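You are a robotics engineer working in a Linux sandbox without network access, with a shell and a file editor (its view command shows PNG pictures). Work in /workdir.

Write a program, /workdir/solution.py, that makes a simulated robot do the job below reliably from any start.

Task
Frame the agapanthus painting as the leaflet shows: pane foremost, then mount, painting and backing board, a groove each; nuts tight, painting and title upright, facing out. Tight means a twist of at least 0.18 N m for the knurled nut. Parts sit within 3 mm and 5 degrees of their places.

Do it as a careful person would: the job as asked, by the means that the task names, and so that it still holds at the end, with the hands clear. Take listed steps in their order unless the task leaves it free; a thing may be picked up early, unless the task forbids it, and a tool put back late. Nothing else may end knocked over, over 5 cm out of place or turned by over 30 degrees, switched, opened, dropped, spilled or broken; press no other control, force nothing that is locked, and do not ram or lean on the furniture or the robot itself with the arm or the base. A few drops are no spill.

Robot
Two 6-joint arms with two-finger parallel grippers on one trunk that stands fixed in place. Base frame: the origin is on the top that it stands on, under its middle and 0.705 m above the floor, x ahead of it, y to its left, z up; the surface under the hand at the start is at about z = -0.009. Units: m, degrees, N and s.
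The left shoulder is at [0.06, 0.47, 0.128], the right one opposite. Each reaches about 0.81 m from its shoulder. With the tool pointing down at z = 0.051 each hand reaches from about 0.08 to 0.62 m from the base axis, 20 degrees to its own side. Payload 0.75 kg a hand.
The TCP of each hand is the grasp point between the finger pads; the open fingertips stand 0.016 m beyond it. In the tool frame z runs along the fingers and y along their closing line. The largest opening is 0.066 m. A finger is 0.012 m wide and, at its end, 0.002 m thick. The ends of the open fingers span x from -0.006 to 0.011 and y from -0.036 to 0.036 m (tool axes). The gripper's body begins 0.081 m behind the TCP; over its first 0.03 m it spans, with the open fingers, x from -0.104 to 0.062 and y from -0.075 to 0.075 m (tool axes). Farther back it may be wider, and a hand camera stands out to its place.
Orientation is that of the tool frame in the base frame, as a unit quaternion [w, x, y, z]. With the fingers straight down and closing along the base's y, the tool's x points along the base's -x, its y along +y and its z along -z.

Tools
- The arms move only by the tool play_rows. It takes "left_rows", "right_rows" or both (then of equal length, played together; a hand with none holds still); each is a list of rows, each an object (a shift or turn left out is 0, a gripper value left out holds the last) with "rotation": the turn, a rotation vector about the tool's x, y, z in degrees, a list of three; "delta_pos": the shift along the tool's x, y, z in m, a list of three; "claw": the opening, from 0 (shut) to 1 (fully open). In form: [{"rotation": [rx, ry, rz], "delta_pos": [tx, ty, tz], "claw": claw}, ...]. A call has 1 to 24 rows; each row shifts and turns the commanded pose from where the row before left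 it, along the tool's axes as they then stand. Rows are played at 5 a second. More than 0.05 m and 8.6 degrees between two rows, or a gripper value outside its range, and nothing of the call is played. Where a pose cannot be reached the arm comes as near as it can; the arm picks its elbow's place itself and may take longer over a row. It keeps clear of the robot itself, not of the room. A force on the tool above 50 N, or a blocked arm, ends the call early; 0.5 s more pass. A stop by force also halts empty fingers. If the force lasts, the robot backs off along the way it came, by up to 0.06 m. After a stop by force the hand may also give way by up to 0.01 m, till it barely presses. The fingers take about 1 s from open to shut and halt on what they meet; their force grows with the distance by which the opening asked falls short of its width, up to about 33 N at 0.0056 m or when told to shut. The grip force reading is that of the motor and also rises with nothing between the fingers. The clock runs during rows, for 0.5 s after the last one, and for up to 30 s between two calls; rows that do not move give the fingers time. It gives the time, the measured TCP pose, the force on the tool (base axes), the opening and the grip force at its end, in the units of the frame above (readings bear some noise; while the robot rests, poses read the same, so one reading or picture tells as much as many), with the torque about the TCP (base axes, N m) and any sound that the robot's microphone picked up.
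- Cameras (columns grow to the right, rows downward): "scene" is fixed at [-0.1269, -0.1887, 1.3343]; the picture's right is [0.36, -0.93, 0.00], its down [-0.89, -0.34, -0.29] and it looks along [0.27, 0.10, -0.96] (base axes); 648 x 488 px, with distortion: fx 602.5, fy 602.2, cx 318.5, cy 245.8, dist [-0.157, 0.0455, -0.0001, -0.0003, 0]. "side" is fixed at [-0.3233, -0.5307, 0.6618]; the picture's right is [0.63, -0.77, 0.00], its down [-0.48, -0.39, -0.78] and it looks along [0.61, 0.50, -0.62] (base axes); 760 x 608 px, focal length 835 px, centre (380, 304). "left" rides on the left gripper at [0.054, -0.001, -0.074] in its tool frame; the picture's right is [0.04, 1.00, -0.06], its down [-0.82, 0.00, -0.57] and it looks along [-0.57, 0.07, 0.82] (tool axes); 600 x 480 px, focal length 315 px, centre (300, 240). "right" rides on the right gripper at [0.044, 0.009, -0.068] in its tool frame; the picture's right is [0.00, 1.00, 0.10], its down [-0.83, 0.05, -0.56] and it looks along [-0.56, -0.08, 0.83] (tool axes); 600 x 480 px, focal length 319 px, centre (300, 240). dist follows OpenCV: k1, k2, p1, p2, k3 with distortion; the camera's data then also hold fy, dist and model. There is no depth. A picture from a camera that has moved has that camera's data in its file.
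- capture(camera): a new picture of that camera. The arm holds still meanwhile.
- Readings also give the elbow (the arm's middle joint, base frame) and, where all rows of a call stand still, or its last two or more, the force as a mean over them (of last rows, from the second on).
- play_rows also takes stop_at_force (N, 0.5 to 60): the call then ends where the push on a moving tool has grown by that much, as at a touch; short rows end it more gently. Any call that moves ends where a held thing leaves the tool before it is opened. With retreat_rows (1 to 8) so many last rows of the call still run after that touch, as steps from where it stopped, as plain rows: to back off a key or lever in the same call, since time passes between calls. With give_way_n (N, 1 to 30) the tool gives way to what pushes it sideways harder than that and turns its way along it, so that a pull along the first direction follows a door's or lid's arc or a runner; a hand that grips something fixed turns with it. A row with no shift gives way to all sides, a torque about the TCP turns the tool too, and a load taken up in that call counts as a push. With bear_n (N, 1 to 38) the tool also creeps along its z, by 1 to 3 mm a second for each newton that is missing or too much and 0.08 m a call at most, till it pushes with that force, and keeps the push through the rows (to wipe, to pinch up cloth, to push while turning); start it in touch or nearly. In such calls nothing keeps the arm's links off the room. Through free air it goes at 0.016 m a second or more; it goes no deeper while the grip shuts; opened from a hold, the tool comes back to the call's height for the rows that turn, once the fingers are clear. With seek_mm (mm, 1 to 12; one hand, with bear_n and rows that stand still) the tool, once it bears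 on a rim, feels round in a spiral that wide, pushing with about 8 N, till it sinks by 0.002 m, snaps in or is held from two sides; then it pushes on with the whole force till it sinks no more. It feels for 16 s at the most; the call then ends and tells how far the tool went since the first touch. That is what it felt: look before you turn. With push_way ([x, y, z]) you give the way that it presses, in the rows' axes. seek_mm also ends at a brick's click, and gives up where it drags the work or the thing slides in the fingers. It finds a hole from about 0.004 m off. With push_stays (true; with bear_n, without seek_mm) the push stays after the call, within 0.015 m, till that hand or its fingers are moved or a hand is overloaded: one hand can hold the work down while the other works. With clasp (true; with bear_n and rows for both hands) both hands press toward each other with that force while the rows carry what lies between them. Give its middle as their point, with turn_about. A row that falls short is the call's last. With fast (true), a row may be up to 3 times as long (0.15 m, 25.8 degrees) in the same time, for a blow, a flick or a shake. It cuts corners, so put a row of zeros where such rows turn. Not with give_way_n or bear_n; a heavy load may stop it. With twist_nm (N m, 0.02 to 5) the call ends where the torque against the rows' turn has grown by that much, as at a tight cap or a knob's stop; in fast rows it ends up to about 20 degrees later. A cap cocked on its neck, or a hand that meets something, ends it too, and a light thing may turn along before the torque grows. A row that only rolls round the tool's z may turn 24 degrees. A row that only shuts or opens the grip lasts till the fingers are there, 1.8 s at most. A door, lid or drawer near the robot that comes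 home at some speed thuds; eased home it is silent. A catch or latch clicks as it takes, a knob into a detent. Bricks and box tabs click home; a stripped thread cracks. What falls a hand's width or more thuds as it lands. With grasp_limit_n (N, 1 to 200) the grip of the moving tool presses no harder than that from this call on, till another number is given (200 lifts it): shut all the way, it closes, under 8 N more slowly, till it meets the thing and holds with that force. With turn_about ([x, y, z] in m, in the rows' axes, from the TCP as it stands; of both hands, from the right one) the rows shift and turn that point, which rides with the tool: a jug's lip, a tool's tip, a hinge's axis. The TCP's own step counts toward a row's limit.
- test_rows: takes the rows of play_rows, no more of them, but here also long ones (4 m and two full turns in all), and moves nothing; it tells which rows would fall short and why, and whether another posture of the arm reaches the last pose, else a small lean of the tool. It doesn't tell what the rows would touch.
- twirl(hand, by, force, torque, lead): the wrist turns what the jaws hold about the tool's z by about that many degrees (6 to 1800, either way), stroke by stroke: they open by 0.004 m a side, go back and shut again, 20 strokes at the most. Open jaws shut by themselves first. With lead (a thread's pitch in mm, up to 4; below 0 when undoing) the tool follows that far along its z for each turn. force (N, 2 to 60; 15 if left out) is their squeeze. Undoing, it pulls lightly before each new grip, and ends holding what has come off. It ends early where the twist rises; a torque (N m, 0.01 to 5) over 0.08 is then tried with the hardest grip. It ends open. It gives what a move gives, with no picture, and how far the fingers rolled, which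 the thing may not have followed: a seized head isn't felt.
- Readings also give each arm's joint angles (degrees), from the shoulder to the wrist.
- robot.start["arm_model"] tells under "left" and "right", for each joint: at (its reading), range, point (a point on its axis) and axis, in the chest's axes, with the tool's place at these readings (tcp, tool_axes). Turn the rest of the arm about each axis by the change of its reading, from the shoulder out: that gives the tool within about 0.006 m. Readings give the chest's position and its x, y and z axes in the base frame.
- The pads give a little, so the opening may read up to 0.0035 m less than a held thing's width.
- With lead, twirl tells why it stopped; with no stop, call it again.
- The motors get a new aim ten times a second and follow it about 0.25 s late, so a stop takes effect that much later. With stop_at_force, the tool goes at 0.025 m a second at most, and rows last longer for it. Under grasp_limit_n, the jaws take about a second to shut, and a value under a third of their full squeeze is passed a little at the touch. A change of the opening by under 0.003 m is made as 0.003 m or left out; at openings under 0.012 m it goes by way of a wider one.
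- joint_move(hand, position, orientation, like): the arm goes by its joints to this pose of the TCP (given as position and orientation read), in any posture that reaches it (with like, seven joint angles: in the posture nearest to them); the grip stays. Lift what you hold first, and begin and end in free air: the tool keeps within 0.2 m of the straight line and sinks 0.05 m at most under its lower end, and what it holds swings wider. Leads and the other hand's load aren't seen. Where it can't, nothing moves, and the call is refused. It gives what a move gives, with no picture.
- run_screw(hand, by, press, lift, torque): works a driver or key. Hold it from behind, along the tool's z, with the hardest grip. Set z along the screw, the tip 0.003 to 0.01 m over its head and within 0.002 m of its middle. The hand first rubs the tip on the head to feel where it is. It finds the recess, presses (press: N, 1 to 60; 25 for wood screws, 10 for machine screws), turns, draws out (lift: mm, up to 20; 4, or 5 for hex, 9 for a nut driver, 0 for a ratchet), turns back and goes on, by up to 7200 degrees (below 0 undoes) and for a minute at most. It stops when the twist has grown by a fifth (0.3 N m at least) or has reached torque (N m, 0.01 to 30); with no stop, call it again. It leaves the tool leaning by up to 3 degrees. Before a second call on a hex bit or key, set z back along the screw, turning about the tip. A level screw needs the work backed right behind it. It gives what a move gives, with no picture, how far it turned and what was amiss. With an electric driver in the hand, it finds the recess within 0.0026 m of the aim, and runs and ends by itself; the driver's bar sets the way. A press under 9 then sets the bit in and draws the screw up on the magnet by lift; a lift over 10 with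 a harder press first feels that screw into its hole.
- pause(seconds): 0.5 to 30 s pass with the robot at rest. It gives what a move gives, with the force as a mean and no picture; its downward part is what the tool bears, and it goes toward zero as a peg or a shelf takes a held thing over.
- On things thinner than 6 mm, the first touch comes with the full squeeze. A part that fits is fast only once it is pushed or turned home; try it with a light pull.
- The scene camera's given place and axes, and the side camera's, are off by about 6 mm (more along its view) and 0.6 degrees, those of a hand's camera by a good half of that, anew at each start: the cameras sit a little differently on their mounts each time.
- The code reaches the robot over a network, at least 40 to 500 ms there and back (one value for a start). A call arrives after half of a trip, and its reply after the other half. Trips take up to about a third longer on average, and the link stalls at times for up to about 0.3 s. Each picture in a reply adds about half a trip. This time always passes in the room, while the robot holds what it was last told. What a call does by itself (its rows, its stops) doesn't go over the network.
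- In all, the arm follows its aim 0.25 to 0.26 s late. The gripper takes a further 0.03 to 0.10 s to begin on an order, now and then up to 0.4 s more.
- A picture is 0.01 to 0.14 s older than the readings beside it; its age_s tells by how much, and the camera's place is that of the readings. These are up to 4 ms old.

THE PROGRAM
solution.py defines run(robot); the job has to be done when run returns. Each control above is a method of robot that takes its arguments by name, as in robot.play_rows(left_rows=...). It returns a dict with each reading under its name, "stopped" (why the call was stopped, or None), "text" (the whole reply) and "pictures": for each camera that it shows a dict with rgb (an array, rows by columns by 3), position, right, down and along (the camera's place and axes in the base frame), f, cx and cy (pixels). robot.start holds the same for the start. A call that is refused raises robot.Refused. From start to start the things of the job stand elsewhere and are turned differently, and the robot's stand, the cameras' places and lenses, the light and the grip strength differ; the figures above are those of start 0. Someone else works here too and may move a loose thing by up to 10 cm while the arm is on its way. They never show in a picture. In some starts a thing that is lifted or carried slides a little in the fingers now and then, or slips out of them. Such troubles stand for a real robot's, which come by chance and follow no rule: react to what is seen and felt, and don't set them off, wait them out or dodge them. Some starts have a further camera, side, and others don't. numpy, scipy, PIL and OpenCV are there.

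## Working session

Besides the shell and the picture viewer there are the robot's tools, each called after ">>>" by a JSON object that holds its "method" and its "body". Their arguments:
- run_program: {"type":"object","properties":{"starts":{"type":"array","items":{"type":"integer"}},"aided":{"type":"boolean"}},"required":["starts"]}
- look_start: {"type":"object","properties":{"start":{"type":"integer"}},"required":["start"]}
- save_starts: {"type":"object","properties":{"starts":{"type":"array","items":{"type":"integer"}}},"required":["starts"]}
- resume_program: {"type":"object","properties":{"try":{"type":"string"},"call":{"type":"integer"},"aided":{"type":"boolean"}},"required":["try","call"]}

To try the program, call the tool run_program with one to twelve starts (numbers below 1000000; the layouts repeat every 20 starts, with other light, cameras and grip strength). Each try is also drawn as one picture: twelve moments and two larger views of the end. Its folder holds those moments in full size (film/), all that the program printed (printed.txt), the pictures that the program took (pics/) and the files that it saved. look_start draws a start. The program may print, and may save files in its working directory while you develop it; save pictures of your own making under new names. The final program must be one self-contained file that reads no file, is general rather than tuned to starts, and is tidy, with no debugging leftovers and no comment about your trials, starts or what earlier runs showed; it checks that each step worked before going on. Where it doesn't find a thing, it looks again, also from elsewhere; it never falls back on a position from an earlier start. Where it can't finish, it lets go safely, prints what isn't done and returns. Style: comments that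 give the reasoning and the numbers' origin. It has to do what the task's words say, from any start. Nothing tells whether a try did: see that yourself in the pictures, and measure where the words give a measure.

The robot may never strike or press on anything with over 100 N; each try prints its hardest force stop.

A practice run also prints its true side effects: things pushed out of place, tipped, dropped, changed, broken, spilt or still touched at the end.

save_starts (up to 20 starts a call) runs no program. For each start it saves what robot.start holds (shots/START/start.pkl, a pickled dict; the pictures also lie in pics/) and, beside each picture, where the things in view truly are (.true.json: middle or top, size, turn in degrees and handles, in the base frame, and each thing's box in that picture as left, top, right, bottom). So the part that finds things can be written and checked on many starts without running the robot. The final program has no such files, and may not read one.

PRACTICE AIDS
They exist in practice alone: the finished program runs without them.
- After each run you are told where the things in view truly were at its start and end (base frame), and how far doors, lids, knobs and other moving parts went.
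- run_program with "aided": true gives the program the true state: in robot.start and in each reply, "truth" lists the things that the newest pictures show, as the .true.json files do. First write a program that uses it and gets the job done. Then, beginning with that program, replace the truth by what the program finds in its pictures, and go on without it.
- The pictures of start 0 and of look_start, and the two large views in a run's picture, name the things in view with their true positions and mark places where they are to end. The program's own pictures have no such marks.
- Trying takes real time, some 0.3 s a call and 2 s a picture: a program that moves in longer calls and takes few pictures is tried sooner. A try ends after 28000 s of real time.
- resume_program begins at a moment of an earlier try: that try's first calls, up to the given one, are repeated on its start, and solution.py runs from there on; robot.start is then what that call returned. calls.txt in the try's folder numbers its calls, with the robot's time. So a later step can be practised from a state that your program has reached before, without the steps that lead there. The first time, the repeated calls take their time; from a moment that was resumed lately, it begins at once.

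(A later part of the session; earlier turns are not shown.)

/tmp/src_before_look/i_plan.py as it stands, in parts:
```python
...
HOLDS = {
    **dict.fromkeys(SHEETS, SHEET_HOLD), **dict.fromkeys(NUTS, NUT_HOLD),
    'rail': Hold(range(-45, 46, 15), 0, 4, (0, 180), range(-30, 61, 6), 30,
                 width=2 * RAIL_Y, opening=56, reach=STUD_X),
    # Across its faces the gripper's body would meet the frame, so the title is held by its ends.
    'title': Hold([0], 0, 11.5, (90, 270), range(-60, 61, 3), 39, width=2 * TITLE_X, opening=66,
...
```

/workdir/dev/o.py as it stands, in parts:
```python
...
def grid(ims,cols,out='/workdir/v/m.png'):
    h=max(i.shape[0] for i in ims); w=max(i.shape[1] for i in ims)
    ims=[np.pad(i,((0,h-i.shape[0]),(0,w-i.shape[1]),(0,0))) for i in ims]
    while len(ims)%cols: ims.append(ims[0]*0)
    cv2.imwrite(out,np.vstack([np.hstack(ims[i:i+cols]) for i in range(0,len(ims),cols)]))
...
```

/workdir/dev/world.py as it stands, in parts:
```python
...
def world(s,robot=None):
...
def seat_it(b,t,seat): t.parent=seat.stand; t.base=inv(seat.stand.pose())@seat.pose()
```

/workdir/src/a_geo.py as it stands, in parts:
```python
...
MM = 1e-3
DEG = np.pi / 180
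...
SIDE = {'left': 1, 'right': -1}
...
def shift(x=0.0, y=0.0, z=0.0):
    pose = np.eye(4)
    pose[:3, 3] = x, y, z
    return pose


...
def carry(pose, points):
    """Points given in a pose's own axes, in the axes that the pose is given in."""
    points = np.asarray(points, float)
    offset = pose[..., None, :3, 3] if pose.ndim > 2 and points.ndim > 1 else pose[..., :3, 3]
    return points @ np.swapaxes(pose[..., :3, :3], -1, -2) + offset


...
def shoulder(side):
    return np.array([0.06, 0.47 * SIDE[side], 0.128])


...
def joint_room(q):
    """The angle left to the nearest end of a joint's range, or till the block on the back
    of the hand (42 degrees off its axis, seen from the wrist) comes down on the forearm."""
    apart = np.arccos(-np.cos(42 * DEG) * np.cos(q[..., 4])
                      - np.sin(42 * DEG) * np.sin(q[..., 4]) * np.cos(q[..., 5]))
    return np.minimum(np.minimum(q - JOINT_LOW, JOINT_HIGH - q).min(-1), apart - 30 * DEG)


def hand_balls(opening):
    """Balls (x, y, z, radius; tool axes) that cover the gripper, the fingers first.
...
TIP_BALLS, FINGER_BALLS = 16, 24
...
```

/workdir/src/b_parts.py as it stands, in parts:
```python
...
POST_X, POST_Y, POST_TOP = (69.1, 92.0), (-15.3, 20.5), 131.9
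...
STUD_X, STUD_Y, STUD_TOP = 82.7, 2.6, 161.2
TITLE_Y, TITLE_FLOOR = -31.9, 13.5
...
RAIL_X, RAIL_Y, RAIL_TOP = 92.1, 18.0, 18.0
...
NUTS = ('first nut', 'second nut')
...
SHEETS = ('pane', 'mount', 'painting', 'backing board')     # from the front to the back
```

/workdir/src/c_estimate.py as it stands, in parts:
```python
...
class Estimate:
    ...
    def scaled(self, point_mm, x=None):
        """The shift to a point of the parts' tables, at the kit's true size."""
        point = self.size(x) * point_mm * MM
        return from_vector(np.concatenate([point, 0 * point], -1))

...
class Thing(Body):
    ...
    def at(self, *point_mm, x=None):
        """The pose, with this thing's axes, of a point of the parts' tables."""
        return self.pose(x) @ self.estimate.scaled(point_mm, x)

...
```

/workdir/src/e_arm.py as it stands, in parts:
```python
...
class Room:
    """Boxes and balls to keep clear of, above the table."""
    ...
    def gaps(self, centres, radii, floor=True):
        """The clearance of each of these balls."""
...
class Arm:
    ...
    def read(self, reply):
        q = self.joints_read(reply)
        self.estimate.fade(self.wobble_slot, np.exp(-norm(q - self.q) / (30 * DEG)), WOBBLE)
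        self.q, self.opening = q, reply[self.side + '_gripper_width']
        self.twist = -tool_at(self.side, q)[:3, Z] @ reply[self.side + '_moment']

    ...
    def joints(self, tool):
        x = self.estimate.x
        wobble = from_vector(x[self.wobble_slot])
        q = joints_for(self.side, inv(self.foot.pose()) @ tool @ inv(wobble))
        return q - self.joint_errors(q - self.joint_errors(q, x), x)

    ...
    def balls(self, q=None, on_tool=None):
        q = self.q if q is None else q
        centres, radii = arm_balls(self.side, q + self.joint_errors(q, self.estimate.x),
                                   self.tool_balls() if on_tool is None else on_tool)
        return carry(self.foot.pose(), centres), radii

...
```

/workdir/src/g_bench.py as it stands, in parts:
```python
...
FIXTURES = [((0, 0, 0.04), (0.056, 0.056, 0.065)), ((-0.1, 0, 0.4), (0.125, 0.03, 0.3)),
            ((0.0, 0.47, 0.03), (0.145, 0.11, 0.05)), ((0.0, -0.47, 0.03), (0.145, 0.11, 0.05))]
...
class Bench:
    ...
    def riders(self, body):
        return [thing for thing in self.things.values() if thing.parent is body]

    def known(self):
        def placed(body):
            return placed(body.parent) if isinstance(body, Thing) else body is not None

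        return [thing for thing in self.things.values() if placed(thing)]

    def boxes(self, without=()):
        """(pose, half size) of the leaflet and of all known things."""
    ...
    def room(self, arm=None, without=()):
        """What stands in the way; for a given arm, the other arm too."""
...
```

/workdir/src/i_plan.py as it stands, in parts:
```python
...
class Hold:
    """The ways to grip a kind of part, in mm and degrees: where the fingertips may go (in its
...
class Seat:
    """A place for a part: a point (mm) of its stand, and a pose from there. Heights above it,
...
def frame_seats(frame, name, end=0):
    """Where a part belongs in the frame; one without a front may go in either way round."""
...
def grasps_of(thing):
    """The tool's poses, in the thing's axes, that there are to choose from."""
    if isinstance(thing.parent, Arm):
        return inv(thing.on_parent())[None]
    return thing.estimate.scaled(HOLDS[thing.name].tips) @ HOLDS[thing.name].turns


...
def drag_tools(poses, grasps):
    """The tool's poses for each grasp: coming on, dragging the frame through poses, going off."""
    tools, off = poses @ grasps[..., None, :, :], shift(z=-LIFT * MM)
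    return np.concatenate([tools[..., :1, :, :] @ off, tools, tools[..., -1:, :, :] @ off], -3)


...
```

```bash
cd /workdir && cat dev/hook.py dev/t_job.py dev/t_nut.py dev/lg.sh dev/o.py dev/world.py dev/ed.py dev/g.py; cat /tmp/t.py
```

```text
import pickle, time, os, traceback
class Rec:
    def __init__(s, robot):
        s.r = robot; s.start = robot.start; s.Refused = robot.Refused
        s.f = open('rec.pkl', 'wb'); pickle.dump(('start', {}, robot.start), s.f); s.n = 0; s.last = robot.start; s.truth=[]
    def __getattr__(s, name):
        def call(**kw):
            out = getattr(s.r, name)(**kw); s.n += 1
            if name!='capture': s.last = out
            s.truth=out.get('truth',[])
            pickle.dump((name, kw, out), s.f); s.f.flush()
            if out.get('stopped'): LOG('STOP',name,out['stopped'])
            return out
        return call
np.set_printoptions(precision=1,suppress=True,linewidth=200)
_log=open('log.txt','w'); R=None
def LOG(*a): print('%3d %5.0f'%(R.n,R.last.get('clock',0)),*a,file=_log,flush=True)
def overlay(b,L,k=1): return np.hstack([overlay1(b,L,p,k) for p in L.pictures])
def overlay1(b,L,p,k):
    im=cv2.resize(p.rgb[:,:,::-1],None,fx=k,fy=k,interpolation=cv2.INTER_CUBIC); im=(255*(im/255.)**0.75).astype(np.uint8)
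    for t in b.known():
        m=Marks(p,t,b.known())
        for u,g,s in zip(m.pixels,m.tangents,m.spans):
            a,c=[tuple((((u+.5+e*g*s*.15)*k-.5)*16).astype(int).tolist()) for e in(1,-1)]
            cv2.line(im,a,c,(0,255,0) if L.confirms(t) else (0,0,255),1,cv2.LINE_AA,4)
    return im
def bodies(b): return {'table':b.table,**b.things,**{'cam '+k:v for k,v in b.cameras.items()},**{'arm '+k:v for k,v in b.arms.items()}}
def dump(b):
    B=bodies(b); name={id(v):k for k,v in B.items()}
    return dict(x=b.estimate.x.copy(),cov=b.estimate.cov.copy(),leaflet=b.leaflet,
        B={k:{**{f:(v.__dict__[f]) for f in('base','slack','pivot','q','opening','command','command_known','lag') if f in v.__dict__},**({'parent':name.get(id(v.parent))} if hasattr(v,'parent') else {})} for k,v in B.items()})
def undump(b,d):
    B=bodies(b); b.estimate.restore((d['x'],d['cov'])); b.leaflet=d['leaflet']
    for k,v in d['B'].items():
        B[k].__dict__.update(v)
        if 'parent' in v: B[k].parent=B.get(v['parent'])
def short(t): return t.name[:4] if 'rack' not in t.name else t.name[0]+'rck'
_look=Bench.look; _st=open('states.pkl','wb')
def look(self,*cameras):
    pickle.dump((R.n+1,cameras,dump(self)),_st); _st.flush()
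    p=_look(self,*cameras)
    LOG('look',''.join(c[0] for c in cameras),' '.join('%s %d'%(short(t),q*99) for t,q in p.fits.items() if q is not None))
    cv2.imwrite('o%03d.jpg'%R.n,overlay(self,p,2)); return p
Bench.look=look
def traced(cls,name,fmt=lambda *a,**k:''):
    f=getattr(cls,name)
    def g(*a,**k):
        t=time.process_time(); n=R.n
        try: r=f(*a,**k)
        except Trouble as e: LOG(name,fmt(*a,**k),'TROUBLE',e); raise
        LOG(name,fmt(*a,**k),'->',r if isinstance(r,(bool,str,float,np.bool_,type(None))) else '.','(%d calls %.1fs)'%(R.n-n,time.process_time()-t)); return r
    setattr(cls,name,g)
traced(Bench,'find',lambda s,t,p:t.name+' %s'%p.fits.get(t))
traced(Arm,'travel',lambda s,q,*a:s.side[0]+' %s'%np.round(q/DEG).astype(int))
traced(Arm,'settle',lambda s,g,t,w=np.eye(4),**k:s.side[0]+' %s'%(to_vector(inv(g)@s.pose()@w)/spread(1,1)))
def TR(*names): return [(t['name'][:9],t['centre'],t['yaw'],t['tilt']) for t in R.truth if any(n in t['name'] for n in names)]
def resumed(robot,d,n,first=None):
    global R
    R=Rec(robot); R.start=pickle.load(open(f'/workdir/runs/{first or d}/rec.pkl','rb'))[2]; b=Bench(R)
    undump(b,pickle.load(open(f'/workdir/runs/{d}/ck{n}.pkl','rb'))); return b

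def run(robot):
    global R
    R=Rec(robot); b=Bench(R)
    try:
        survey(b)
        for n in SHEETS+('rail',):
            LOG('=====',n); pickle.dump(dump(b),open('ck%d.pkl'%R.n,'wb'))
            t=Transfer(Plan(b,b.things[n],frame_seats(b.frame,n))); t.take(); t.bring(); t.enter(); t.lower(); t.release()
        b.call('pause',seconds=.5); pickle.dump(dump(b),open('ck%d.pkl'%R.n,'wb'))
    except Trouble as e: print(e)

def run(robot):
    b=resumed(robot,'016_start34',255)
    def roll(ang,per=20,**o):
        c=int(abs(ang)/per)+1; q0=a.q[5]
        r=b.call('play_rows',**{a.side+'_rows':[{'rotation':[0,0,ang/c]}]*c+[{}]*3},**o)
        if r['stopped']: a.lose_command()
        else: a.command[5]+=ang*DEG
        LOG('roll %.0f went %.1f lag %.2f tw %.3f open %.1f gf %.0f'%(ang,(a.q[5]-q0)/DEG,(a.q-a.command)[5]/DEG,np.dot(r[a.side+'_moment'],tool_at(a.side,a.q)[:3,2]),a.opening/MM,r[a.side+'_grip_force']),to_vector(inv(t.seat.pose(0))@a.pose())[:3]/MM); return r['stopped']
    def shut(n): b.call('play_rows',**{a.side+'_rows':[{'claw':0},{},{}]},grasp_limit_n=n)
    def see(): t.thing.put(b.frame,spread((.3,.3,1.5),.5)); b.look(a.side); LOG(TR('nut','standing')[:2],to_vector(inv(t.seat.pose())@t.thing.pose())[:3]/MM)
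    try:
        n='first nut'; p=Plan(b,b.things[n],frame_seats(b.frame,n,1)); LOG(p.arm.side,p.ease)
        t=Transfer(p); t.take(); t.bring(); t.hover(HOVER,1.5); t.measure(); t.hover(HOVER); a=t.arm
        for d in (-5,-8): t.nod(d)
        t.measure(); LOG(TR('nut','standing')[:2])
        b.park(b.other(a)); see()
        for i in range(9):
            a.grip(.040); roll(-150-a.q[5]/DEG)
            P=t.thing.pose(); a.settle(shift(*P[:3,3]+UP*(.004+FINGERTIP))@pointing_down(heading(a.pose())),spread((.5,.5,1),(1,1,20)))
            shut(8); s=roll(150-a.q[5]/DEG,twist_nm=.08); see()
            if s: break
        roll(0); roll(10); roll(10); shut(200)
        for i in range(8): roll(.7)
        see(); roll(5); see()
    except Trouble as e: print(e)
#!/bin/sh
# lg.sh RUN FROM TO [exclude]
awk -v a=$2 -v b=$3 '$1>=a && $1<=b' /workdir/runs/$1/log.txt | grep -Ev "${4:-travel}" | sed 's/  */ /g; s/\[ /[/g; s/ calls [0-9.]*s//; s/-> True//; s/-0\. /0 /g; s/\. / /g' | cut -c1-170
"""offline: at(run,n) -> bench in the state before look n, with robot giving that picture"""
import pickle,glob,sys,time,os,json,functools
os.chdir('/tmp')
exec(''.join(open(f).read() for f in sorted(glob.glob('/workdir/src/[a-z]_*.py'))))
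_h=open('/workdir/dev/hook.py').read(); exec(_h[_h.index('def overlay'):_h.index('_look=')])
os.chdir('/workdir')
np.set_printoptions(precision=2,suppress=True,linewidth=200); cv2.setNumThreads(1)
def folder(d): return sorted(glob.glob(f'/workdir/runs/{d}'))[-1]
@functools.lru_cache(2)
def load(d,name='rec'):
    f=open(folder(d)+f'/{name}.pkl','rb'); L=[]
    while True:
        try: L.append(pickle.load(f))
        except Exception: return L
class Off:
    class Refused(Exception): pass
    def __init__(s,start): s.start=s.now=start
    def capture(s,camera): return s.now.get(camera,s.now)
S0=pickle.load(open('/workdir/shots/0/start.pkl','rb'))
def looks(d): return [(n,c) for n,c,_ in load(d,'states')]
def at(d,n):
    b=Bench(Off(S0)); n,c,st=[s for s in load(d,'states') if s[0]==n][0]; undump(b,st); c=(c,) if isinstance(c,str) else c; b.robot.now={r[1]['camera']:r[2] for r in load(d)[n:n+2][::-1] if r[0]=='capture'}; return b,c
def grid(ims,cols,out='/workdir/v/m.png'):
    h=max(i.shape[0] for i in ims); w=max(i.shape[1] for i in ims)
    ims=[np.pad(i,((0,h-i.shape[0]),(0,w-i.shape[1]),(0,0))) for i in ims]
    while len(ims)%cols: ims.append(ims[0]*0)
    cv2.imwrite(out,np.vstack([np.hstack(ims[i:i+cols]) for i in range(0,len(ims),cols)]))
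def fits(p): return ' '.join('%s %d'%(short(t),q*99) for t,q in p.fits.items() if q is not None)
def mmdeg(T): return to_vector(T)/spread(1,1)
"""benches built from the truth"""
exec(open('/workdir/dev/o.py').read())
KEY={'frame':'standing','rail':'rail','first nut':'nut','second nut':'nut','pane':'pane','mount':'mount','painting':'painting','backing board':'backing','title':'title'}
def truth(s): return list({(t['name'],tuple(t['centre'][:2])):t for f in glob.glob(f'/workdir/shots/{s}/pics/*.true.json') for t in json.load(open(f))['things']}.values())
def world(s,robot=None):
    b=Bench(robot or Off(pickle.load(open(f'/workdir/shots/{s}/start.pkl','rb')))); T=truth(s); e=b.estimate
    g=lambda n:[t for t in T if KEY.get(n,n) in t['name']]
    F=g('frame')[0]; z=F['foot_top_z'][0]; b.table.base=shift(z=z); e.x[e.size_slot]=F['size'][0]/.22-1,F['size'][2]/.1612-1; e.cov*=1e-4
    def put(n,c,yaw): t=b.things[n]; t.parent=b.table; t.base=shift(c[0],c[1],0)@turn(Z,yaw*DEG); return t
    for n in('frame','rail'): put(n,g(n)[0]['centre'],g(n)[0]['yaw'])
    for n,t in zip(NUTS,g('nut')): put(n,t['centre'],0)
    def stand(n,r,y,z): t=b.things[n]; t.parent=r; t.base=e.scaled((0,y,z))
    t=g('title')[0]; stand('title',put('holder',t['centre'],t['yaw']),0,HOLDER_FLOOR)
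    S=sorted(SHEETS,key=lambda n:-g(n)[0]['centre'][1])
    for r,ns in zip(RACKS,(S[:2],S[2:])):
        ns.sort(key=lambda n:g(n)[0]['centre'][0]); R=put(r,np.mean([g(n)[0]['centre'] for n in ns],0),t['yaw'])
        for n,y in zip(ns,both(RACK_SLOT_Y)): stand(n,R,y,RACK_FLOOR)
    if g('leaflet'):
        L=g('leaflet')[0]; b.leaflet=shift(*L['centre'][:2],z)@turn(Z,L['yaw']*DEG)@shift(y=-L['size'][1]/2)
    else: b.leaflet=shift(max(t.middle()[0]+(.12 if t is b.frame else .05) for t in b.known()),0,z)@turn(Z,-np.pi/2)
    return b
def seat_it(b,t,seat): t.parent=seat.stand; t.base=inv(seat.stand.pose())@seat.pose()
def sub(path,old,new,n=1):
    path='/workdir/'+path; s=open(path).read(); assert s.count(old)==n,(path,s.count(old),old[:60]); open(path,'w').write(s.replace(old,new))
def span(path,a,b,new):
    """replace from the start of a up to the start of b"""
    path='/workdir/'+path; s=open(path).read(); assert s.count(a)==1,(s.count(a),a); i=s.index(a); j=s.index(b,i+1) if b else len(s); open(path,'w').write(s[:i]+new+s[j:])
import sys,cv2,numpy as np
cols=int(sys.argv[1]); w=int(sys.argv[2]); ims=[]
for a in sys.argv[3:]:
    f,*c=a.split(':'); im=cv2.imread(f)
    if c: x,y,W,H=map(int,c[0].split(',')); im=im[y:y+H,x:x+W]
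    im=cv2.resize(im,(w,w*im.shape[0]//im.shape[1]),interpolation=cv2.INTER_AREA if w<im.shape[1] else cv2.INTER_CUBIC); cv2.putText(im,f[-22:],(5,16),0,.5,(0,0,255),1); ims.append(im)
h=max(i.shape[0] for i in ims); ims=[np.pad(i,((0,h-i.shape[0]),(0,0),(0,0))) for i in ims]
while len(ims)%cols: ims.append(ims[0]*0)
cv2.imwrite('/workdir/v/m.png',np.vstack([np.hstack(ims[i:i+cols]) for i in range(0,len(ims),cols)]))
exec(open('/workdir/dev/world.py').read())
def P(T): return '(%.0f %.0f %.0f)'%(T[0,3]/MM,T[1,3]/MM,heading(T)/DEG)
def one(s):
    b=world(s); out=['%2d %s'%(s,P(b.frame.pose()))]; t0=time.process_time()
    def do(n,end=0):
        t=b.things[n]; seats=frame_seats(b.frame,n,end)
        for i in range(3):
            o=outlook(b,t,seats)
            if o>=(EASY if i==0 else WORKABLE+.1): break
            d=drag_plan(b,t,seats)
            if not d: out.append('NODRAG%.1f'%o); break
            b.frame.base=inv(b.table.pose())@d[2][-1]; out.append('DRAG%.1f%s%s'%(o,d[0].side[0],P(d[2][-1])))
        p=Plan(b,t,seats)
        if p.ease<WORKABLE and n not in SHEETS:
            r=relay_plan(b,t,seats)
            if r: seat_it(b,t,r.seat); out.append('RELAY%s%.1f%s'%(r.arm.side[0],r.ease,P(t.pose()))); p=Plan(b,t,seats)
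        out.append('%s:%s%.1f%s'%(n[:3],p.arm.side[0],p.ease,'!!!' if p.ease<WORKABLE else '')); seat_it(b,t,p.seat)
    for n in SHEETS+('rail',): do(n)
    ends=max(((1,-1),(-1,1)),key=lambda es:sum(np.clip(Plan(b,b.things[n],frame_seats(b.frame,n,e)).ease,0,1) for n,e in zip(NUTS,es)))
    for n,e in zip(NUTS,ends): do(n,e)
    do('title'); return ' '.join(out)+' %.0fs'%(time.process_time()-t0)
import multiprocessing as mp
for l in mp.Pool(2).imap(one,[int(a) for a in sys.argv[1:]] or range(20)): print(l,flush=True)
```

```bash
cd /workdir && cp /tmp/t.py dev/plan_all.py && OMP_NUM_THREADS=1 timeout 550 python3 dev/plan_all.py
```

```text
 0 (329 5 -89) pan:l1.0 mou:r1.0 pai:l0.8 bac:r0.8 rai:r1.0 NODRAG0.5 fir:r0.5 sec:r1.0 tit:r0.9 23s
 1 (402 23 -90) pan:l1.0 mou:r1.0 pai:l0.9 bac:r0.9 rai:l1.0 fir:l1.0 DRAG-1.1l(366 25 -100) sec:r1.0 tit:r1.0 3s
 2 (404 57 -72) pan:l1.0 mou:l0.8 pai:l0.7 DRAG0.5l(404 44 -82) bac:r0.7 rai:l1.0 DRAG-1.5l(367 46 -93) fir:r1.0 sec:l1.0 tit:r0.8 2s
 3 (285 52 -122) pan:l1.0 mou:r1.0 pai:l0.8 bac:l0.7 rai:l1.0 fir:l1.0 sec:r1.0 RELAYr0.9(124 93 154) tit:l0.8 2s
 4 (452 135 -78) pan:l1.0 mou:l1.0 pai:l0.8 DRAG-0.3l(305 145 -107) bac:l0.7 rai:l1.0 fir:l1.0 sec:r1.0 RELAYr0.9(124 93 154) tit:l0.8 9s
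 5 (301 18 83) pan:r1.0 mou:r1.0 pai:l0.7 bac:l0.7 rai:l0.9 fir:l1.0 NODRAG0.3 sec:r0.3 NODRAG0.2 tit:r-0.0!!! 6s
 6 (189 148 -180) pan:l1.0 mou:l1.0 pai:l0.7 bac:l0.6 rai:l1.0 fir:l1.0 sec:r1.0 RELAYr0.9(383 18 -68) tit:l0.8 5s
 7 (367 34 66) pan:l1.0 mou:r1.0 pai:l0.7 bac:r0.7 rai:l0.9 fir:l0.6 sec:r1.0 DRAG-0.0l(334 46 37) tit:r0.6 2s
 8 (311 -55 110) pan:r1.0 mou:r1.0 pai:l0.7 bac:r0.7 rai:r0.9 fir:r1.0 sec:r1.0 DRAG-0.1r(234 -75 116) RELAYr0.9(434 -357 60) tit:r0.8 7s
 9 (351 26 -96) pan:l1.0 mou:r1.0 pai:l0.8 bac:r0.8 rai:l1.0 fir:l1.0 sec:r1.0 tit:r0.9 1s
10 (386 -2 -104) pan:l1.0 mou:r1.0 pai:l0.9 bac:r0.9 rai:r1.0 DRAG0.5l(389 -5 -96) fir:l1.0 sec:r1.0 tit:r1.0 1s
11 (420 30 -85) pan:r1.0 mou:r1.0 pai:l0.9 bac:l0.9 rai:l1.0 fir:l1.0 DRAG-1.6l(381 31 -98) sec:r1.0 tit:r0.9 2s
12 (342 33 -92) pan:l1.0 mou:l1.0 pai:l0.7 bac:r0.7 rai:l0.9 fir:r1.0 sec:l1.0 tit:r0.7 2s
13 (389 49 63) pan:l1.0 mou:r1.0 pai:l0.7 bac:r0.7 rai:l0.9 fir:l1.0 sec:r1.0 NODRAG-0.5 tit:r-1.5!!! 6s
14 (276 73 -89) pan:l1.0 mou:r1.0 pai:l0.7 bac:r0.7 rai:l0.9 fir:l1.0 sec:r1.0 tit:r0.7 2s
15 (389 117 -112) pan:l1.0 mou:l1.0 pai:l0.7 bac:l0.7 rai:l1.0 fir:l1.0 sec:l1.0 RELAYr0.9(132 123 53) tit:l0.8 6s
16 (329 43 -93) pan:l1.0 mou:l1.0 pai:l0.7 bac:r0.7 rai:l0.9 NODRAG-0.1 fir:l-0.1!!! sec:l1.0 tit:r0.7 6s
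17 (172 185 -106) pan:l1.0 mou:l1.0 pai:l0.7 bac:l0.6 rai:l0.9 fir:l1.0 sec:l1.0 RELAYr0.8(289 21 103) tit:l0.7 6s
18 (423 111 -107) pan:l1.0 mou:l0.9 pai:l0.7 bac:r0.6 rai:l0.9 DRAG-1.2l(390 96 -123) fir:l1.0 sec:l1.0 RELAYr0.9(124 93 154) tit:l0.4 7s
19 (411 86 -121) pan:l1.0 mou:l1.0 pai:l0.8 bac:r0.7 rai:l1.0 NODRAG-1.3 fir:l1.0 sec:l1.0 RELAYr0.9(124 93 154) tit:l0.6 7s
```

View /workdir/start0/pics/000_scene.png

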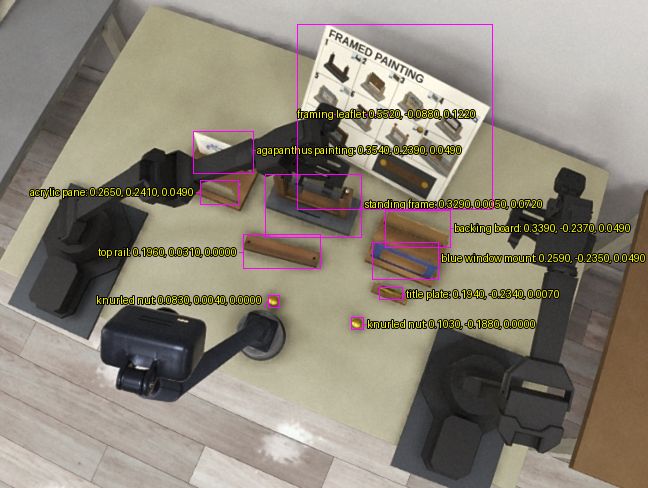

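```bash
cd /workdir && cat >> dev/world.py <<'EOF'
def top(b,title='',k=900):
    im=np.full((int(.75*k),int(1.1*k),3),255,np.uint8)
    px=lambda p:(int((.55-p[1])*k),int((.68-p[0])*k))
    for pose,half in [(shift(*m),np.array(h)) for m,h in FIXTURES[:4]]+b.boxes():
        c=carry(pose,np.array(list(itertools.product((-1,1),repeat=3)))*half)
        cv2.polylines(im,[cv2.convexHull(np.array([px(p) for p in c]))],True,(90,90,90),1)
    cv2.circle(im,px(b.frame.at(0,TITLE_Y,0)[:3,3]),4,(0,0,255),-1)
    for s in SIDE:
        for r in (.5,.55,.6): cv2.circle(im,px(shoulder(s)),int(r*k),(255,180,180),1)
    cv2.putText(im,title,(10,30),0,1,(0,0,0),2); return im
EOF
cat > /tmp/a.py <<'EOF'
exec(open('/workdir/dev/world.py').read())
grid([top(world(s),str(s),560) for s in (0,5,7,8,13,16,19,4,18)],3)
EOF
OMP_NUM_THREADS=1 python3 /tmp/a.py
```

```text
(no output)
```

View /workdir/v/m.png

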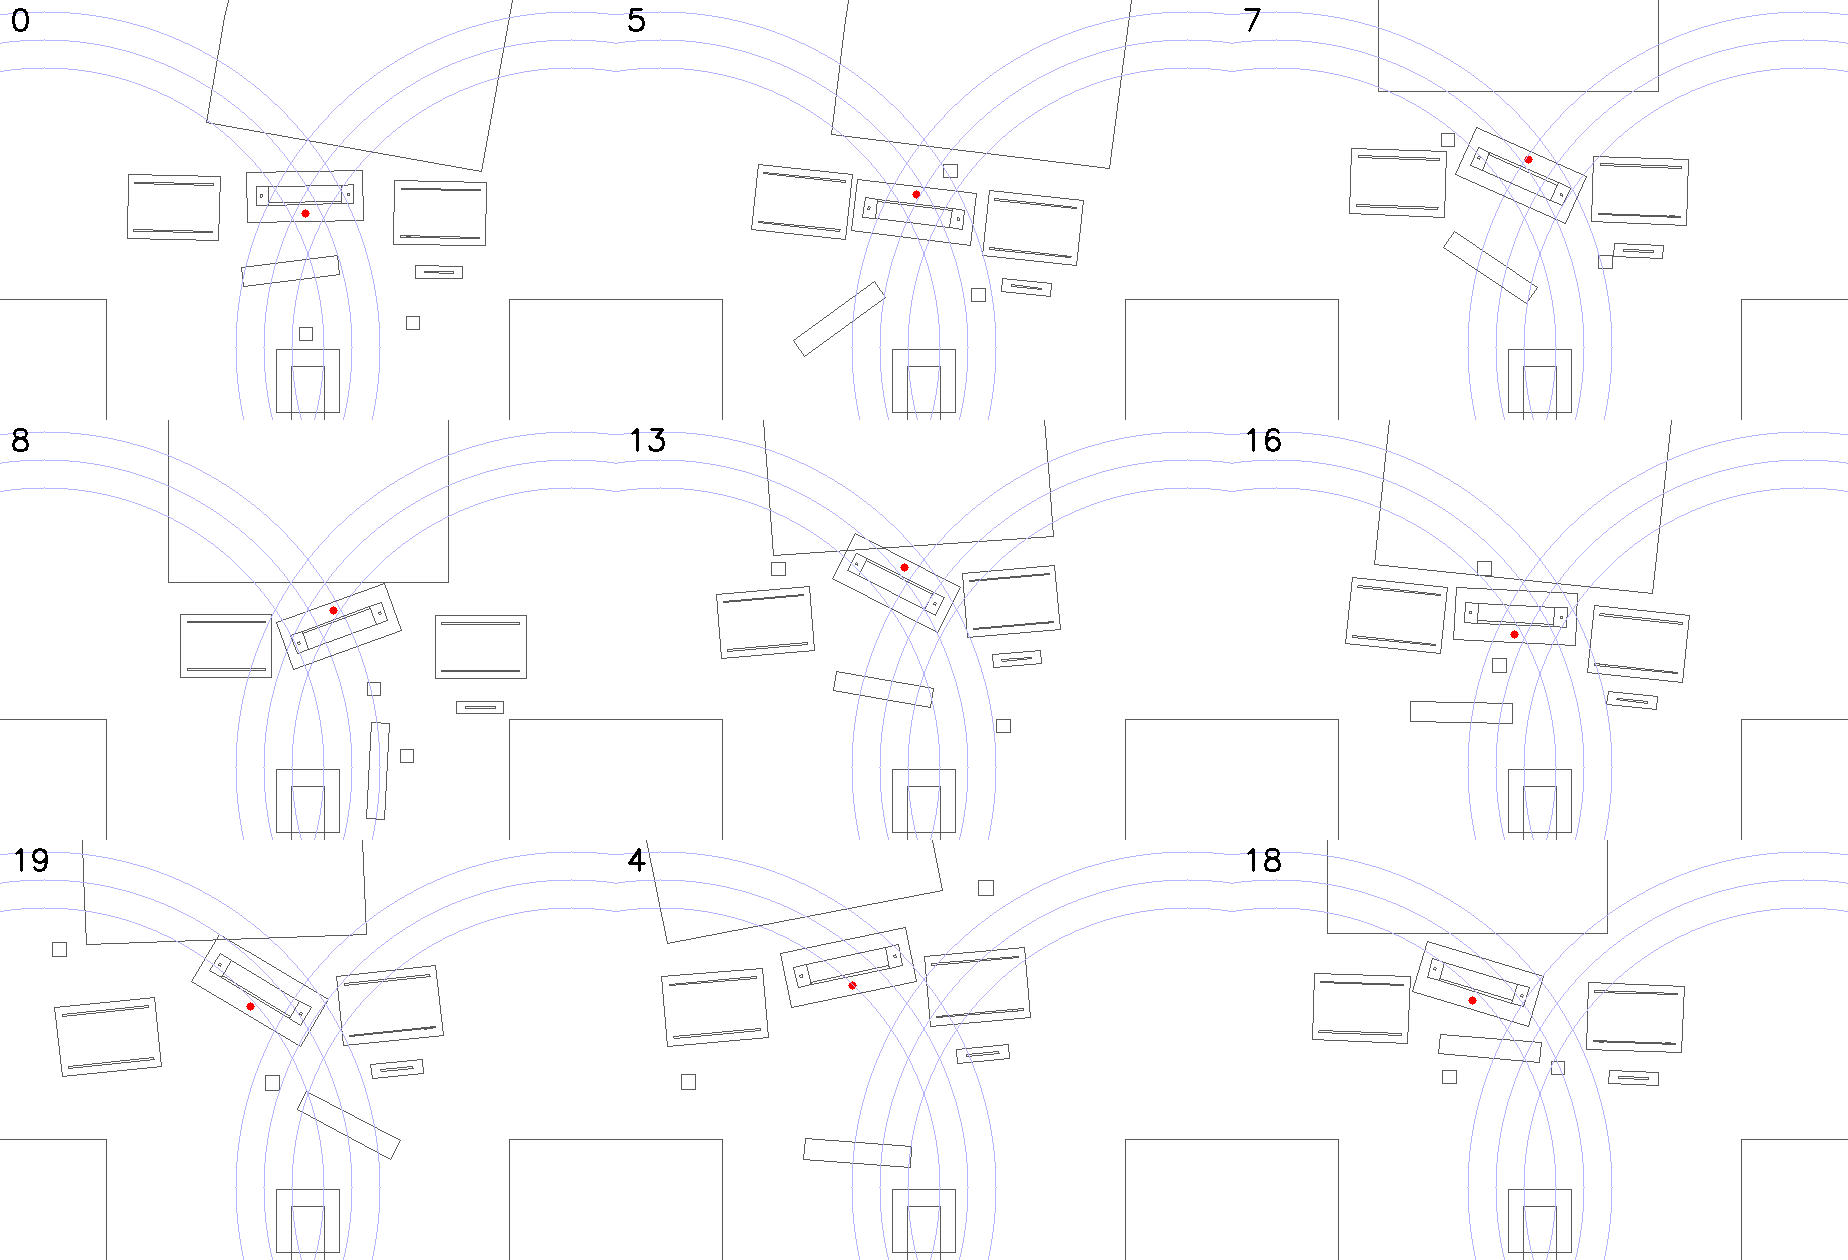

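```bash
cd /workdir && cat > /tmp/a.py <<'EOF'
exec(open('/workdir/dev/world.py').read())
HOLDS['frame']=Hold((-72, 72), STUD_Y, 42, (0, 180), range(31, 81, 7), 65,width=POST_Y[1] - POST_Y[0], opening=60)
for s in (5,13,19,16):
    b=world(s); fr=b.frame
    for n in SHEETS+('rail',): seat_it(b,b.things[n],frame_seats(fr,n)[0])
    G=grasps_of(fr); G=G[G[:,X,Z]*G[:,X,3]<0]; room=b.room(without=[fr]+b.riders(fr)); full=Room([x for x in b.boxes([t for t in b.known() if t is not fr and t.parent is not fr])],[],-1)
    for arm in b.arms.values():
        q=arm.joints(drag_tools(fr.pose()[None],G))
        for g,qq in zip(G,q):
            jr=joint_room(qq).min()/DEG
            if jr>-15:
                gp=room.gaps(*arm.balls(qq,hand_balls(.06))).min(0); own=full.gaps(*arm.balls(qq,hand_balls(.06))).min(0)
                print(s,arm.side[0],'x%.0f tilt %.0f'%(g[X,3]/MM,np.arcsin(g[Z,X])/DEG),'room %.0f'%jr,np.round(qq[1]/DEG),'gap %.0f %.0f@%d'%(gp[:16].min()/MM,gp[16:].min()/MM,16+gp[16:].argmin()),'own %.0f@%d'%(own[24:].min()/MM,24+own[24:].argmin()))
EOF
OMP_NUM_THREADS=1 python3 /tmp/a.py
```

```text
5 l x80 tilt 31 room 27 [ -46.   16.  112.  -40.   39. -100.] gap 38 47@16 own -19@29
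5 l x82 tilt 38 room 25 [-43.  16. 116. -55.  37. -84.] gap 38 34@31 own -12@29
5 l x83 tilt 45 room 27 [-41.  16. 119. -70.  39. -68.] gap 36 16@31 own -6@29
5 l x84 tilt 52 room 31 [-38.  18. 122. -83.  43. -54.] gap 32 -2@31 own 5@29
5 l x85 tilt 59 room 37 [-36.  21. 124. -93.  49. -42.] gap 28 -20@31 own 16@29
5 l x85 tilt 66 room 36 [ -34.   24.  125. -101.   56.  -33.] gap 24 -34@31 own 27@29
5 l x86 tilt 73 room 35 [ -33.   28.  126. -106.   63.  -26.] gap 20 -38@31 own 36@29
5 l x86 tilt 80 room 34 [ -32.   33.  126. -110.   72.  -21.] gap 16 -55@31 own 44@29
5 r x-80 tilt 31 room 16 [ 55.  16. 112.  31.  28. 127.] gap 38 50@31 own -19@29
5 r x-82 tilt 38 room 10 [ 53.  15. 117.  54.  22. 104.] gap 38 34@31 own -12@29
5 r x-83 tilt 45 room 10 [ 52.  15. 122.  83.  22.  74.] gap 37 16@31 own -6@29
5 r x-84 tilt 52 room 15 [ 50.  16. 126. 108.  27.  48.] gap 37 -2@31 own 5@29
5 r x-85 tilt 59 room 23 [ 49.  18. 129. 123.  35.  32.] gap 35 -20@31 own 16@29
5 r x-85 tilt 66 room 27 [ 47.  21. 131. 131.  45.  22.] gap 31 -34@31 own 27@29
5 r x-86 tilt 73 room 25 [ 46.  25. 132. 136.  56.  16.] gap 28 -38@31 own 36@29
5 r x-86 tilt 80 room 25 [ 46.  30. 132. 139.  67.  11.] gap 22 -55@31 own 44@29
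13 l x79 tilt 31 room 35 [-32.  32.  82. -34.  66. -81.] gap 28 -12@31 own -19@29
13 l x80 tilt 38 room 34 [-30.  33.  84. -42.  67. -75.] gap 22 -24@31 own -24@31
13 l x81 tilt 45 room 32 [-27.  35.  85. -49.  69. -68.] gap 17 -34@31 own -34@31
13 l x82 tilt 52 room 30 [-25.  37.  85. -56.  72. -63.] gap 12 -34@31 own -34@31
13 l x83 tilt 59 room 28 [-24.  39.  85. -62.  75. -58.] gap 8 -34@31 own -34@31
13 l x84 tilt 66 room 25 [-22.  42.  85. -68.  79. -54.] gap 3 -34@31 own -34@31
13 l x84 tilt 73 room 22 [-21.  45.  85. -73.  83. -50.] gap -0 -39@33 own -39@33
13 l x84 tilt 80 room 18 [-20.  49.  84. -78.  88. -47.] gap -4 -54@31 own -40@33
13 r x-79 tilt 31 room 4 [ 56.  24.  97.   8.  29. 167.] gap 39 47@16 own -19@29
13 r x-80 tilt 38 room 5 [ 55.  22. 103.  16.  17. 159.] gap 39 34@31 own -15@29
13 r x-81 tilt 45 room -4 [ 55.  21. 109.  48.   8. 126.] gap 37 17@31 own -6@29
13 r x-82 tilt 52 room -3 [ 55.  21. 114. 136.  10.  38.] gap 33 0@31 own 5@29
13 r x-83 tilt 59 room 8 [ 54.  23. 118. 158.  20.  16.] gap 29 -16@31 own 16@29
13 r x-84 tilt 66 room 4 [ 54.  25. 121. 164.  32.  10.] gap 25 -26@31 own 27@29
13 r x-84 tilt 73 room 1 [ 54.  28. 123. 167.  44.   7.] gap 21 -37@31 own 36@29
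13 r x-84 tilt 80 room -1 [ 54.  32. 123. 169.  56.   5.] gap 18 -54@31 own 45@29
19 l x-84 tilt 31 room 31 [-27.  36.  76. -32.  73. -75.] gap 41 4@31 own -19@29
19 l x-85 tilt 38 room 29 [-24.  38.  76. -39.  75. -70.] gap 41 -8@31 own -19@29
19 l x-87 tilt 45 room 27 [-22.  40.  76. -46.  78. -65.] gap 37 -18@31 own -18@31
19 l x-88 tilt 52 room 25 [-20.  42.  76. -52.  81. -62.] gap 32 -28@31 own -28@31
19 l x-89 tilt 59 room 22 [-18.  45.  75. -57.  84. -58.] gap 27 -34@31 own -34@31
19 l x-89 tilt 66 room 19 [-17.  48.  74. -63.  88. -55.] gap 22 -42@35 own -42@35
19 l x-90 tilt 73 room 15 [-16.  51.  73. -68.  92. -53.] gap 18 -42@35 own -42@35
19 l x-90 tilt 80 room 11 [-16.  54.  72. -73.  96. -51.] gap 15 -52@31 own -42@35
19 r x84 tilt 31 room -6 [ 57.  30.  86.   2.  32. 177.] gap 41 53@16 own -19@29
19 r x85 tilt 38 room -4 [ 57.  28.  94.   4.  20. 175.] gap 41 37@31 own -19@29
19 r x87 tilt 45 room -3 [ 57.  27. 100.  11.   9. 168.] gap 41 21@31 own -8@29
19 r x88 tilt 52 room -9 [ 57.  27. 105. 151.   4.  27.] gap 40 5@31 own 4@29
19 r x89 tilt 59 room -4 [ 57.  27. 109. 172.  16.   6.] gap 38 -9@31 own 15@29
19 r x89 tilt 66 room -7 [ 56.  29. 112. 175.  27.   3.] gap 35 -23@31 own 26@29
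19 r x90 tilt 73 room -8 [ 56.  32. 114. 176.  39.   2.] gap 31 -35@31 own 35@29
19 r x90 tilt 80 room -9 [ 56.  36. 115. 177.  50.   2.] gap 23 -52@31 own 43@29
16 l x-81 tilt 31 room 27 [-41.  15. 113. -41.  39. -98.] gap 39 49@17 own -19@29
16 l x-83 tilt 38 room 26 [-38.  15. 117. -55.  38. -83.] gap 38 34@31 own -14@29
16 l x-84 tilt 45 room 27 [-36.  16. 120. -70.  39. -67.] gap 38 17@31 own -7@29
16 l x-85 tilt 52 room 31 [-33.  18. 123. -83.  43. -53.] gap 36 -1@31 own 5@29
16 l x-86 tilt 59 room 37 [-31.  20. 125. -93.  49. -42.] gap 32 -19@31 own 16@29
16 l x-86 tilt 66 room 36 [ -29.   24.  126. -100.   56.  -33.] gap 28 -34@31 own 26@29
16 l x-87 tilt 73 room 35 [ -28.   28.  126. -105.   64.  -26.] gap 24 -37@31 own 36@29
16 l x-87 tilt 80 room 34 [ -27.   33.  126. -109.   72.  -20.] gap 21 -54@31 own 39@24
16 r x81 tilt 31 room 22 [ 51.  23. 101.  32.  34. 121.] gap 39 44@28 own -19@29
16 r x83 tilt 38 room 17 [ 50.  22. 106.  49.  29. 104.] gap 38 34@31 own -14@29
16 r x84 tilt 45 room 16 [ 48.  22. 111.  71.  28.  82.] gap 38 17@31 own -7@29
16 r x85 tilt 52 room 19 [ 46.  22. 114.  92.  31.  60.] gap 38 -1@31 own 5@29
16 r x86 tilt 59 room 25 [ 45.  24. 117. 107.  37.  44.] gap 38 -19@31 own 16@29
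16 r x86 tilt 66 room 33 [ 44.  27. 119. 117.  45.  33.] gap 35 -34@31 own 26@29
16 r x87 tilt 73 room 37 [ 43.  30. 121. 124.  54.  25.] gap 32 -37@31 own 25@28
16 r x87 tilt 80 room 32 [ 42.  35. 121. 129.  63.  19.] gap 22 -54@31 own 22@28
```

```bash
cd /workdir && cat > /tmp/a.py <<'EOF'
exec(open('/workdir/dev/world.py').read())
b=world(14); fr=b.frame
for n in SHEETS+('rail',): seat_it(b,b.things[n],frame_seats(fr,n)[0])
for nuts in (0,1):
  if nuts:
    for n,e in zip(NUTS,(1,-1)): seat_it(b,b.things[n],Seat(fr,(e*STUD_X,STUD_Y,POST_TOP+RAIL_TOP)))
  own=Room(b.boxes([t for t in b.known() if t is not fr and t.parent is not fr])[1:],[],b.table.pose()[2,3]+.02)
  for tilt in range(-70,71,10):
    out=[]
    for x in (-76,-82):
      for z in range(40,140,2):
        h=Hold([x],STUD_Y,z,[0],[tilt],0,36,60); T=fr.pose()@b.estimate.scaled(h.tips)[0]@h.turns[0]; B=hand_balls(.05)[FINGER_BALLS:]
        g=own.gaps(carry(T,B[:,:3]),B[:,3])
        if g.min()>.006: out.append((x,z,int(g.argmin())+24)); break
    print(nuts,tilt,out)
EOF
OMP_NUM_THREADS=1 python3 /tmp/a.py; grep -l -i "drag\|post" dev/exp*.py; sed -n 1,45p dev/exp4.py
```

```text
0 -70 []
0 -60 []
0 -50 []
0 -40 [(-76, 132, 29), (-82, 132, 29)]
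0 -30 [(-76, 114, 29), (-82, 114, 29)]
0 -20 [(-76, 98, 29), (-82, 98, 29)]
0 -10 [(-76, 86, 29), (-82, 86, 29)]
0 0 [(-76, 84, 26), (-82, 84, 26)]
0 10 [(-76, 84, 26), (-82, 80, 26)]
0 20 [(-76, 72, 26), (-82, 70, 29)]
0 30 [(-76, 72, 29), (-82, 72, 29)]
0 40 [(-76, 68, 29), (-82, 62, 29)]
0 50 [(-76, 50, 31), (-82, 50, 31)]
0 60 [(-76, 78, 31), (-82, 78, 31)]
0 70 [(-76, 106, 31), (-82, 106, 31)]
1 -70 []
1 -60 []
1 -50 []
1 -40 [(-76, 132, 29), (-82, 132, 29)]
1 -30 [(-76, 114, 29), (-82, 114, 29)]
1 -20 [(-76, 98, 29), (-82, 98, 29)]
1 -10 [(-76, 90, 26), (-82, 92, 26)]
1 0 [(-76, 92, 26), (-82, 92, 26)]
1 10 [(-76, 92, 26), (-82, 92, 26)]
1 20 [(-76, 90, 26), (-82, 84, 26)]
1 30 [(-76, 78, 29), (-82, 78, 29)]
1 40 [(-76, 80, 29), (-82, 78, 29)]
1 50 [(-76, 70, 29), (-82, 50, 31)]
1 60 [(-76, 78, 31), (-82, 78, 31)]
1 70 [(-76, 106, 31), (-82, 106, 31)]
dev/exp2.py
dev/exp3.py
SPH=np.array([(0,s*0.035,0.01,0.006) for s in(1,-1)]+[(x,s*0.045,-0.04,0.016) for s in(1,-1) for x in (-.015,.012)]+[(0,y,-0.085,0.028) for y in(-.055,-.028,0,.028,.055)]+[(.05,0,-.075,.02),(0,0,-.12,.04),(0,0,-.16,.04),(0,0,-.2,.04),(-.083,0,-.108,.034)])
def run(robot):
    np.set_printoptions(precision=1,suppress=True,linewidth=200)
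    m=Mv(robot); tr=robot.start['truth']; rng=np.random.default_rng(1)
    boxes=[(np.array(t['centre']),rz(np.radians(t['yaw'])),np.array(t['size'])/2) for t in tr]+[(np.array([-0.03,0,0.3]),np.eye(3),np.array([0.08,0.05,0.4]))]
    def clear(h,q):
        T=fk(h,q); c=SPH[:,:3]@T[:3,:3].T+T[:3,3]
        return min([(np.linalg.norm(np.maximum(np.abs((c-b)@R)-e,0),axis=1)-SPH[:,3]).min() for b,R,e in boxes]+[(c[:,2]-SPH[:,3]).min()])
    F=[t for t in tr if t['name']=='standing frame'][0]
    try:
      for h in SIDE:
        T=tool(180,0,[0.28,0.45*SIDE[h],0.28]); m.joint(h,T); q=ik(h,T)
        m.r=robot.joint_move(hand=h,position=[float(v) for v in T[:3,3]],orientation=qR(T[:3,:3]),like=like(h,q)); m.cmd[h]=T; m.q[h]=q
      m.snap('scene')
      for h in SIDE:
        n=0; home=m.q[h].copy()
        while n<18:
            tg=np.array(F['centre'])+[rng.uniform(-.06,.03),SIDE[h]*rng.uniform(0,0.25 if n%2 else 0.05),-0.02]
            T=tool(rng.uniform(-180,180),rng.uniform(-35,45),[0,0,0]); T[:3,:3]=T[:3,:3]@rx(rng.uniform(-.3,.3)); c=T@m.C[h]
            T[:3,3]=tg-rng.uniform(0.17,0.3)*c[:3,2]-c[:3,3]
            q=ik(h,T)
            if q is None: continue
            d=np.degrees(q)
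            if not(-60<d[1]<60 and 25<d[2]<150 and abs(d[3])<100 and 20<d[4]<120 and abs(d[5])<168): continue
            if min(clear(h,a+(q-a)*t) for t in np.linspace(0,1,25) for a in (m.q[h],home))<0.03: continue
            m.joint(h,T); m.r=robot.pause(seconds=0.7); m.show(h); m.snap(h,str(n)); n+=1
            if n in (3,9):
                for sg in (1,-1):
                    m.play(h,[q+sg*np.radians(1.0),q+sg*np.radians(2.0),q+sg*np.radians(1.0),q,q,q,q]); m.r=robot.pause(seconds=0.7); m.show(h,'back'); m.snap(h,f'{n}b{sg}')
        m.joint(h,fk(h,home))
    finally:
        m.log.append(('truth',None,tr,None)); m.save()
```

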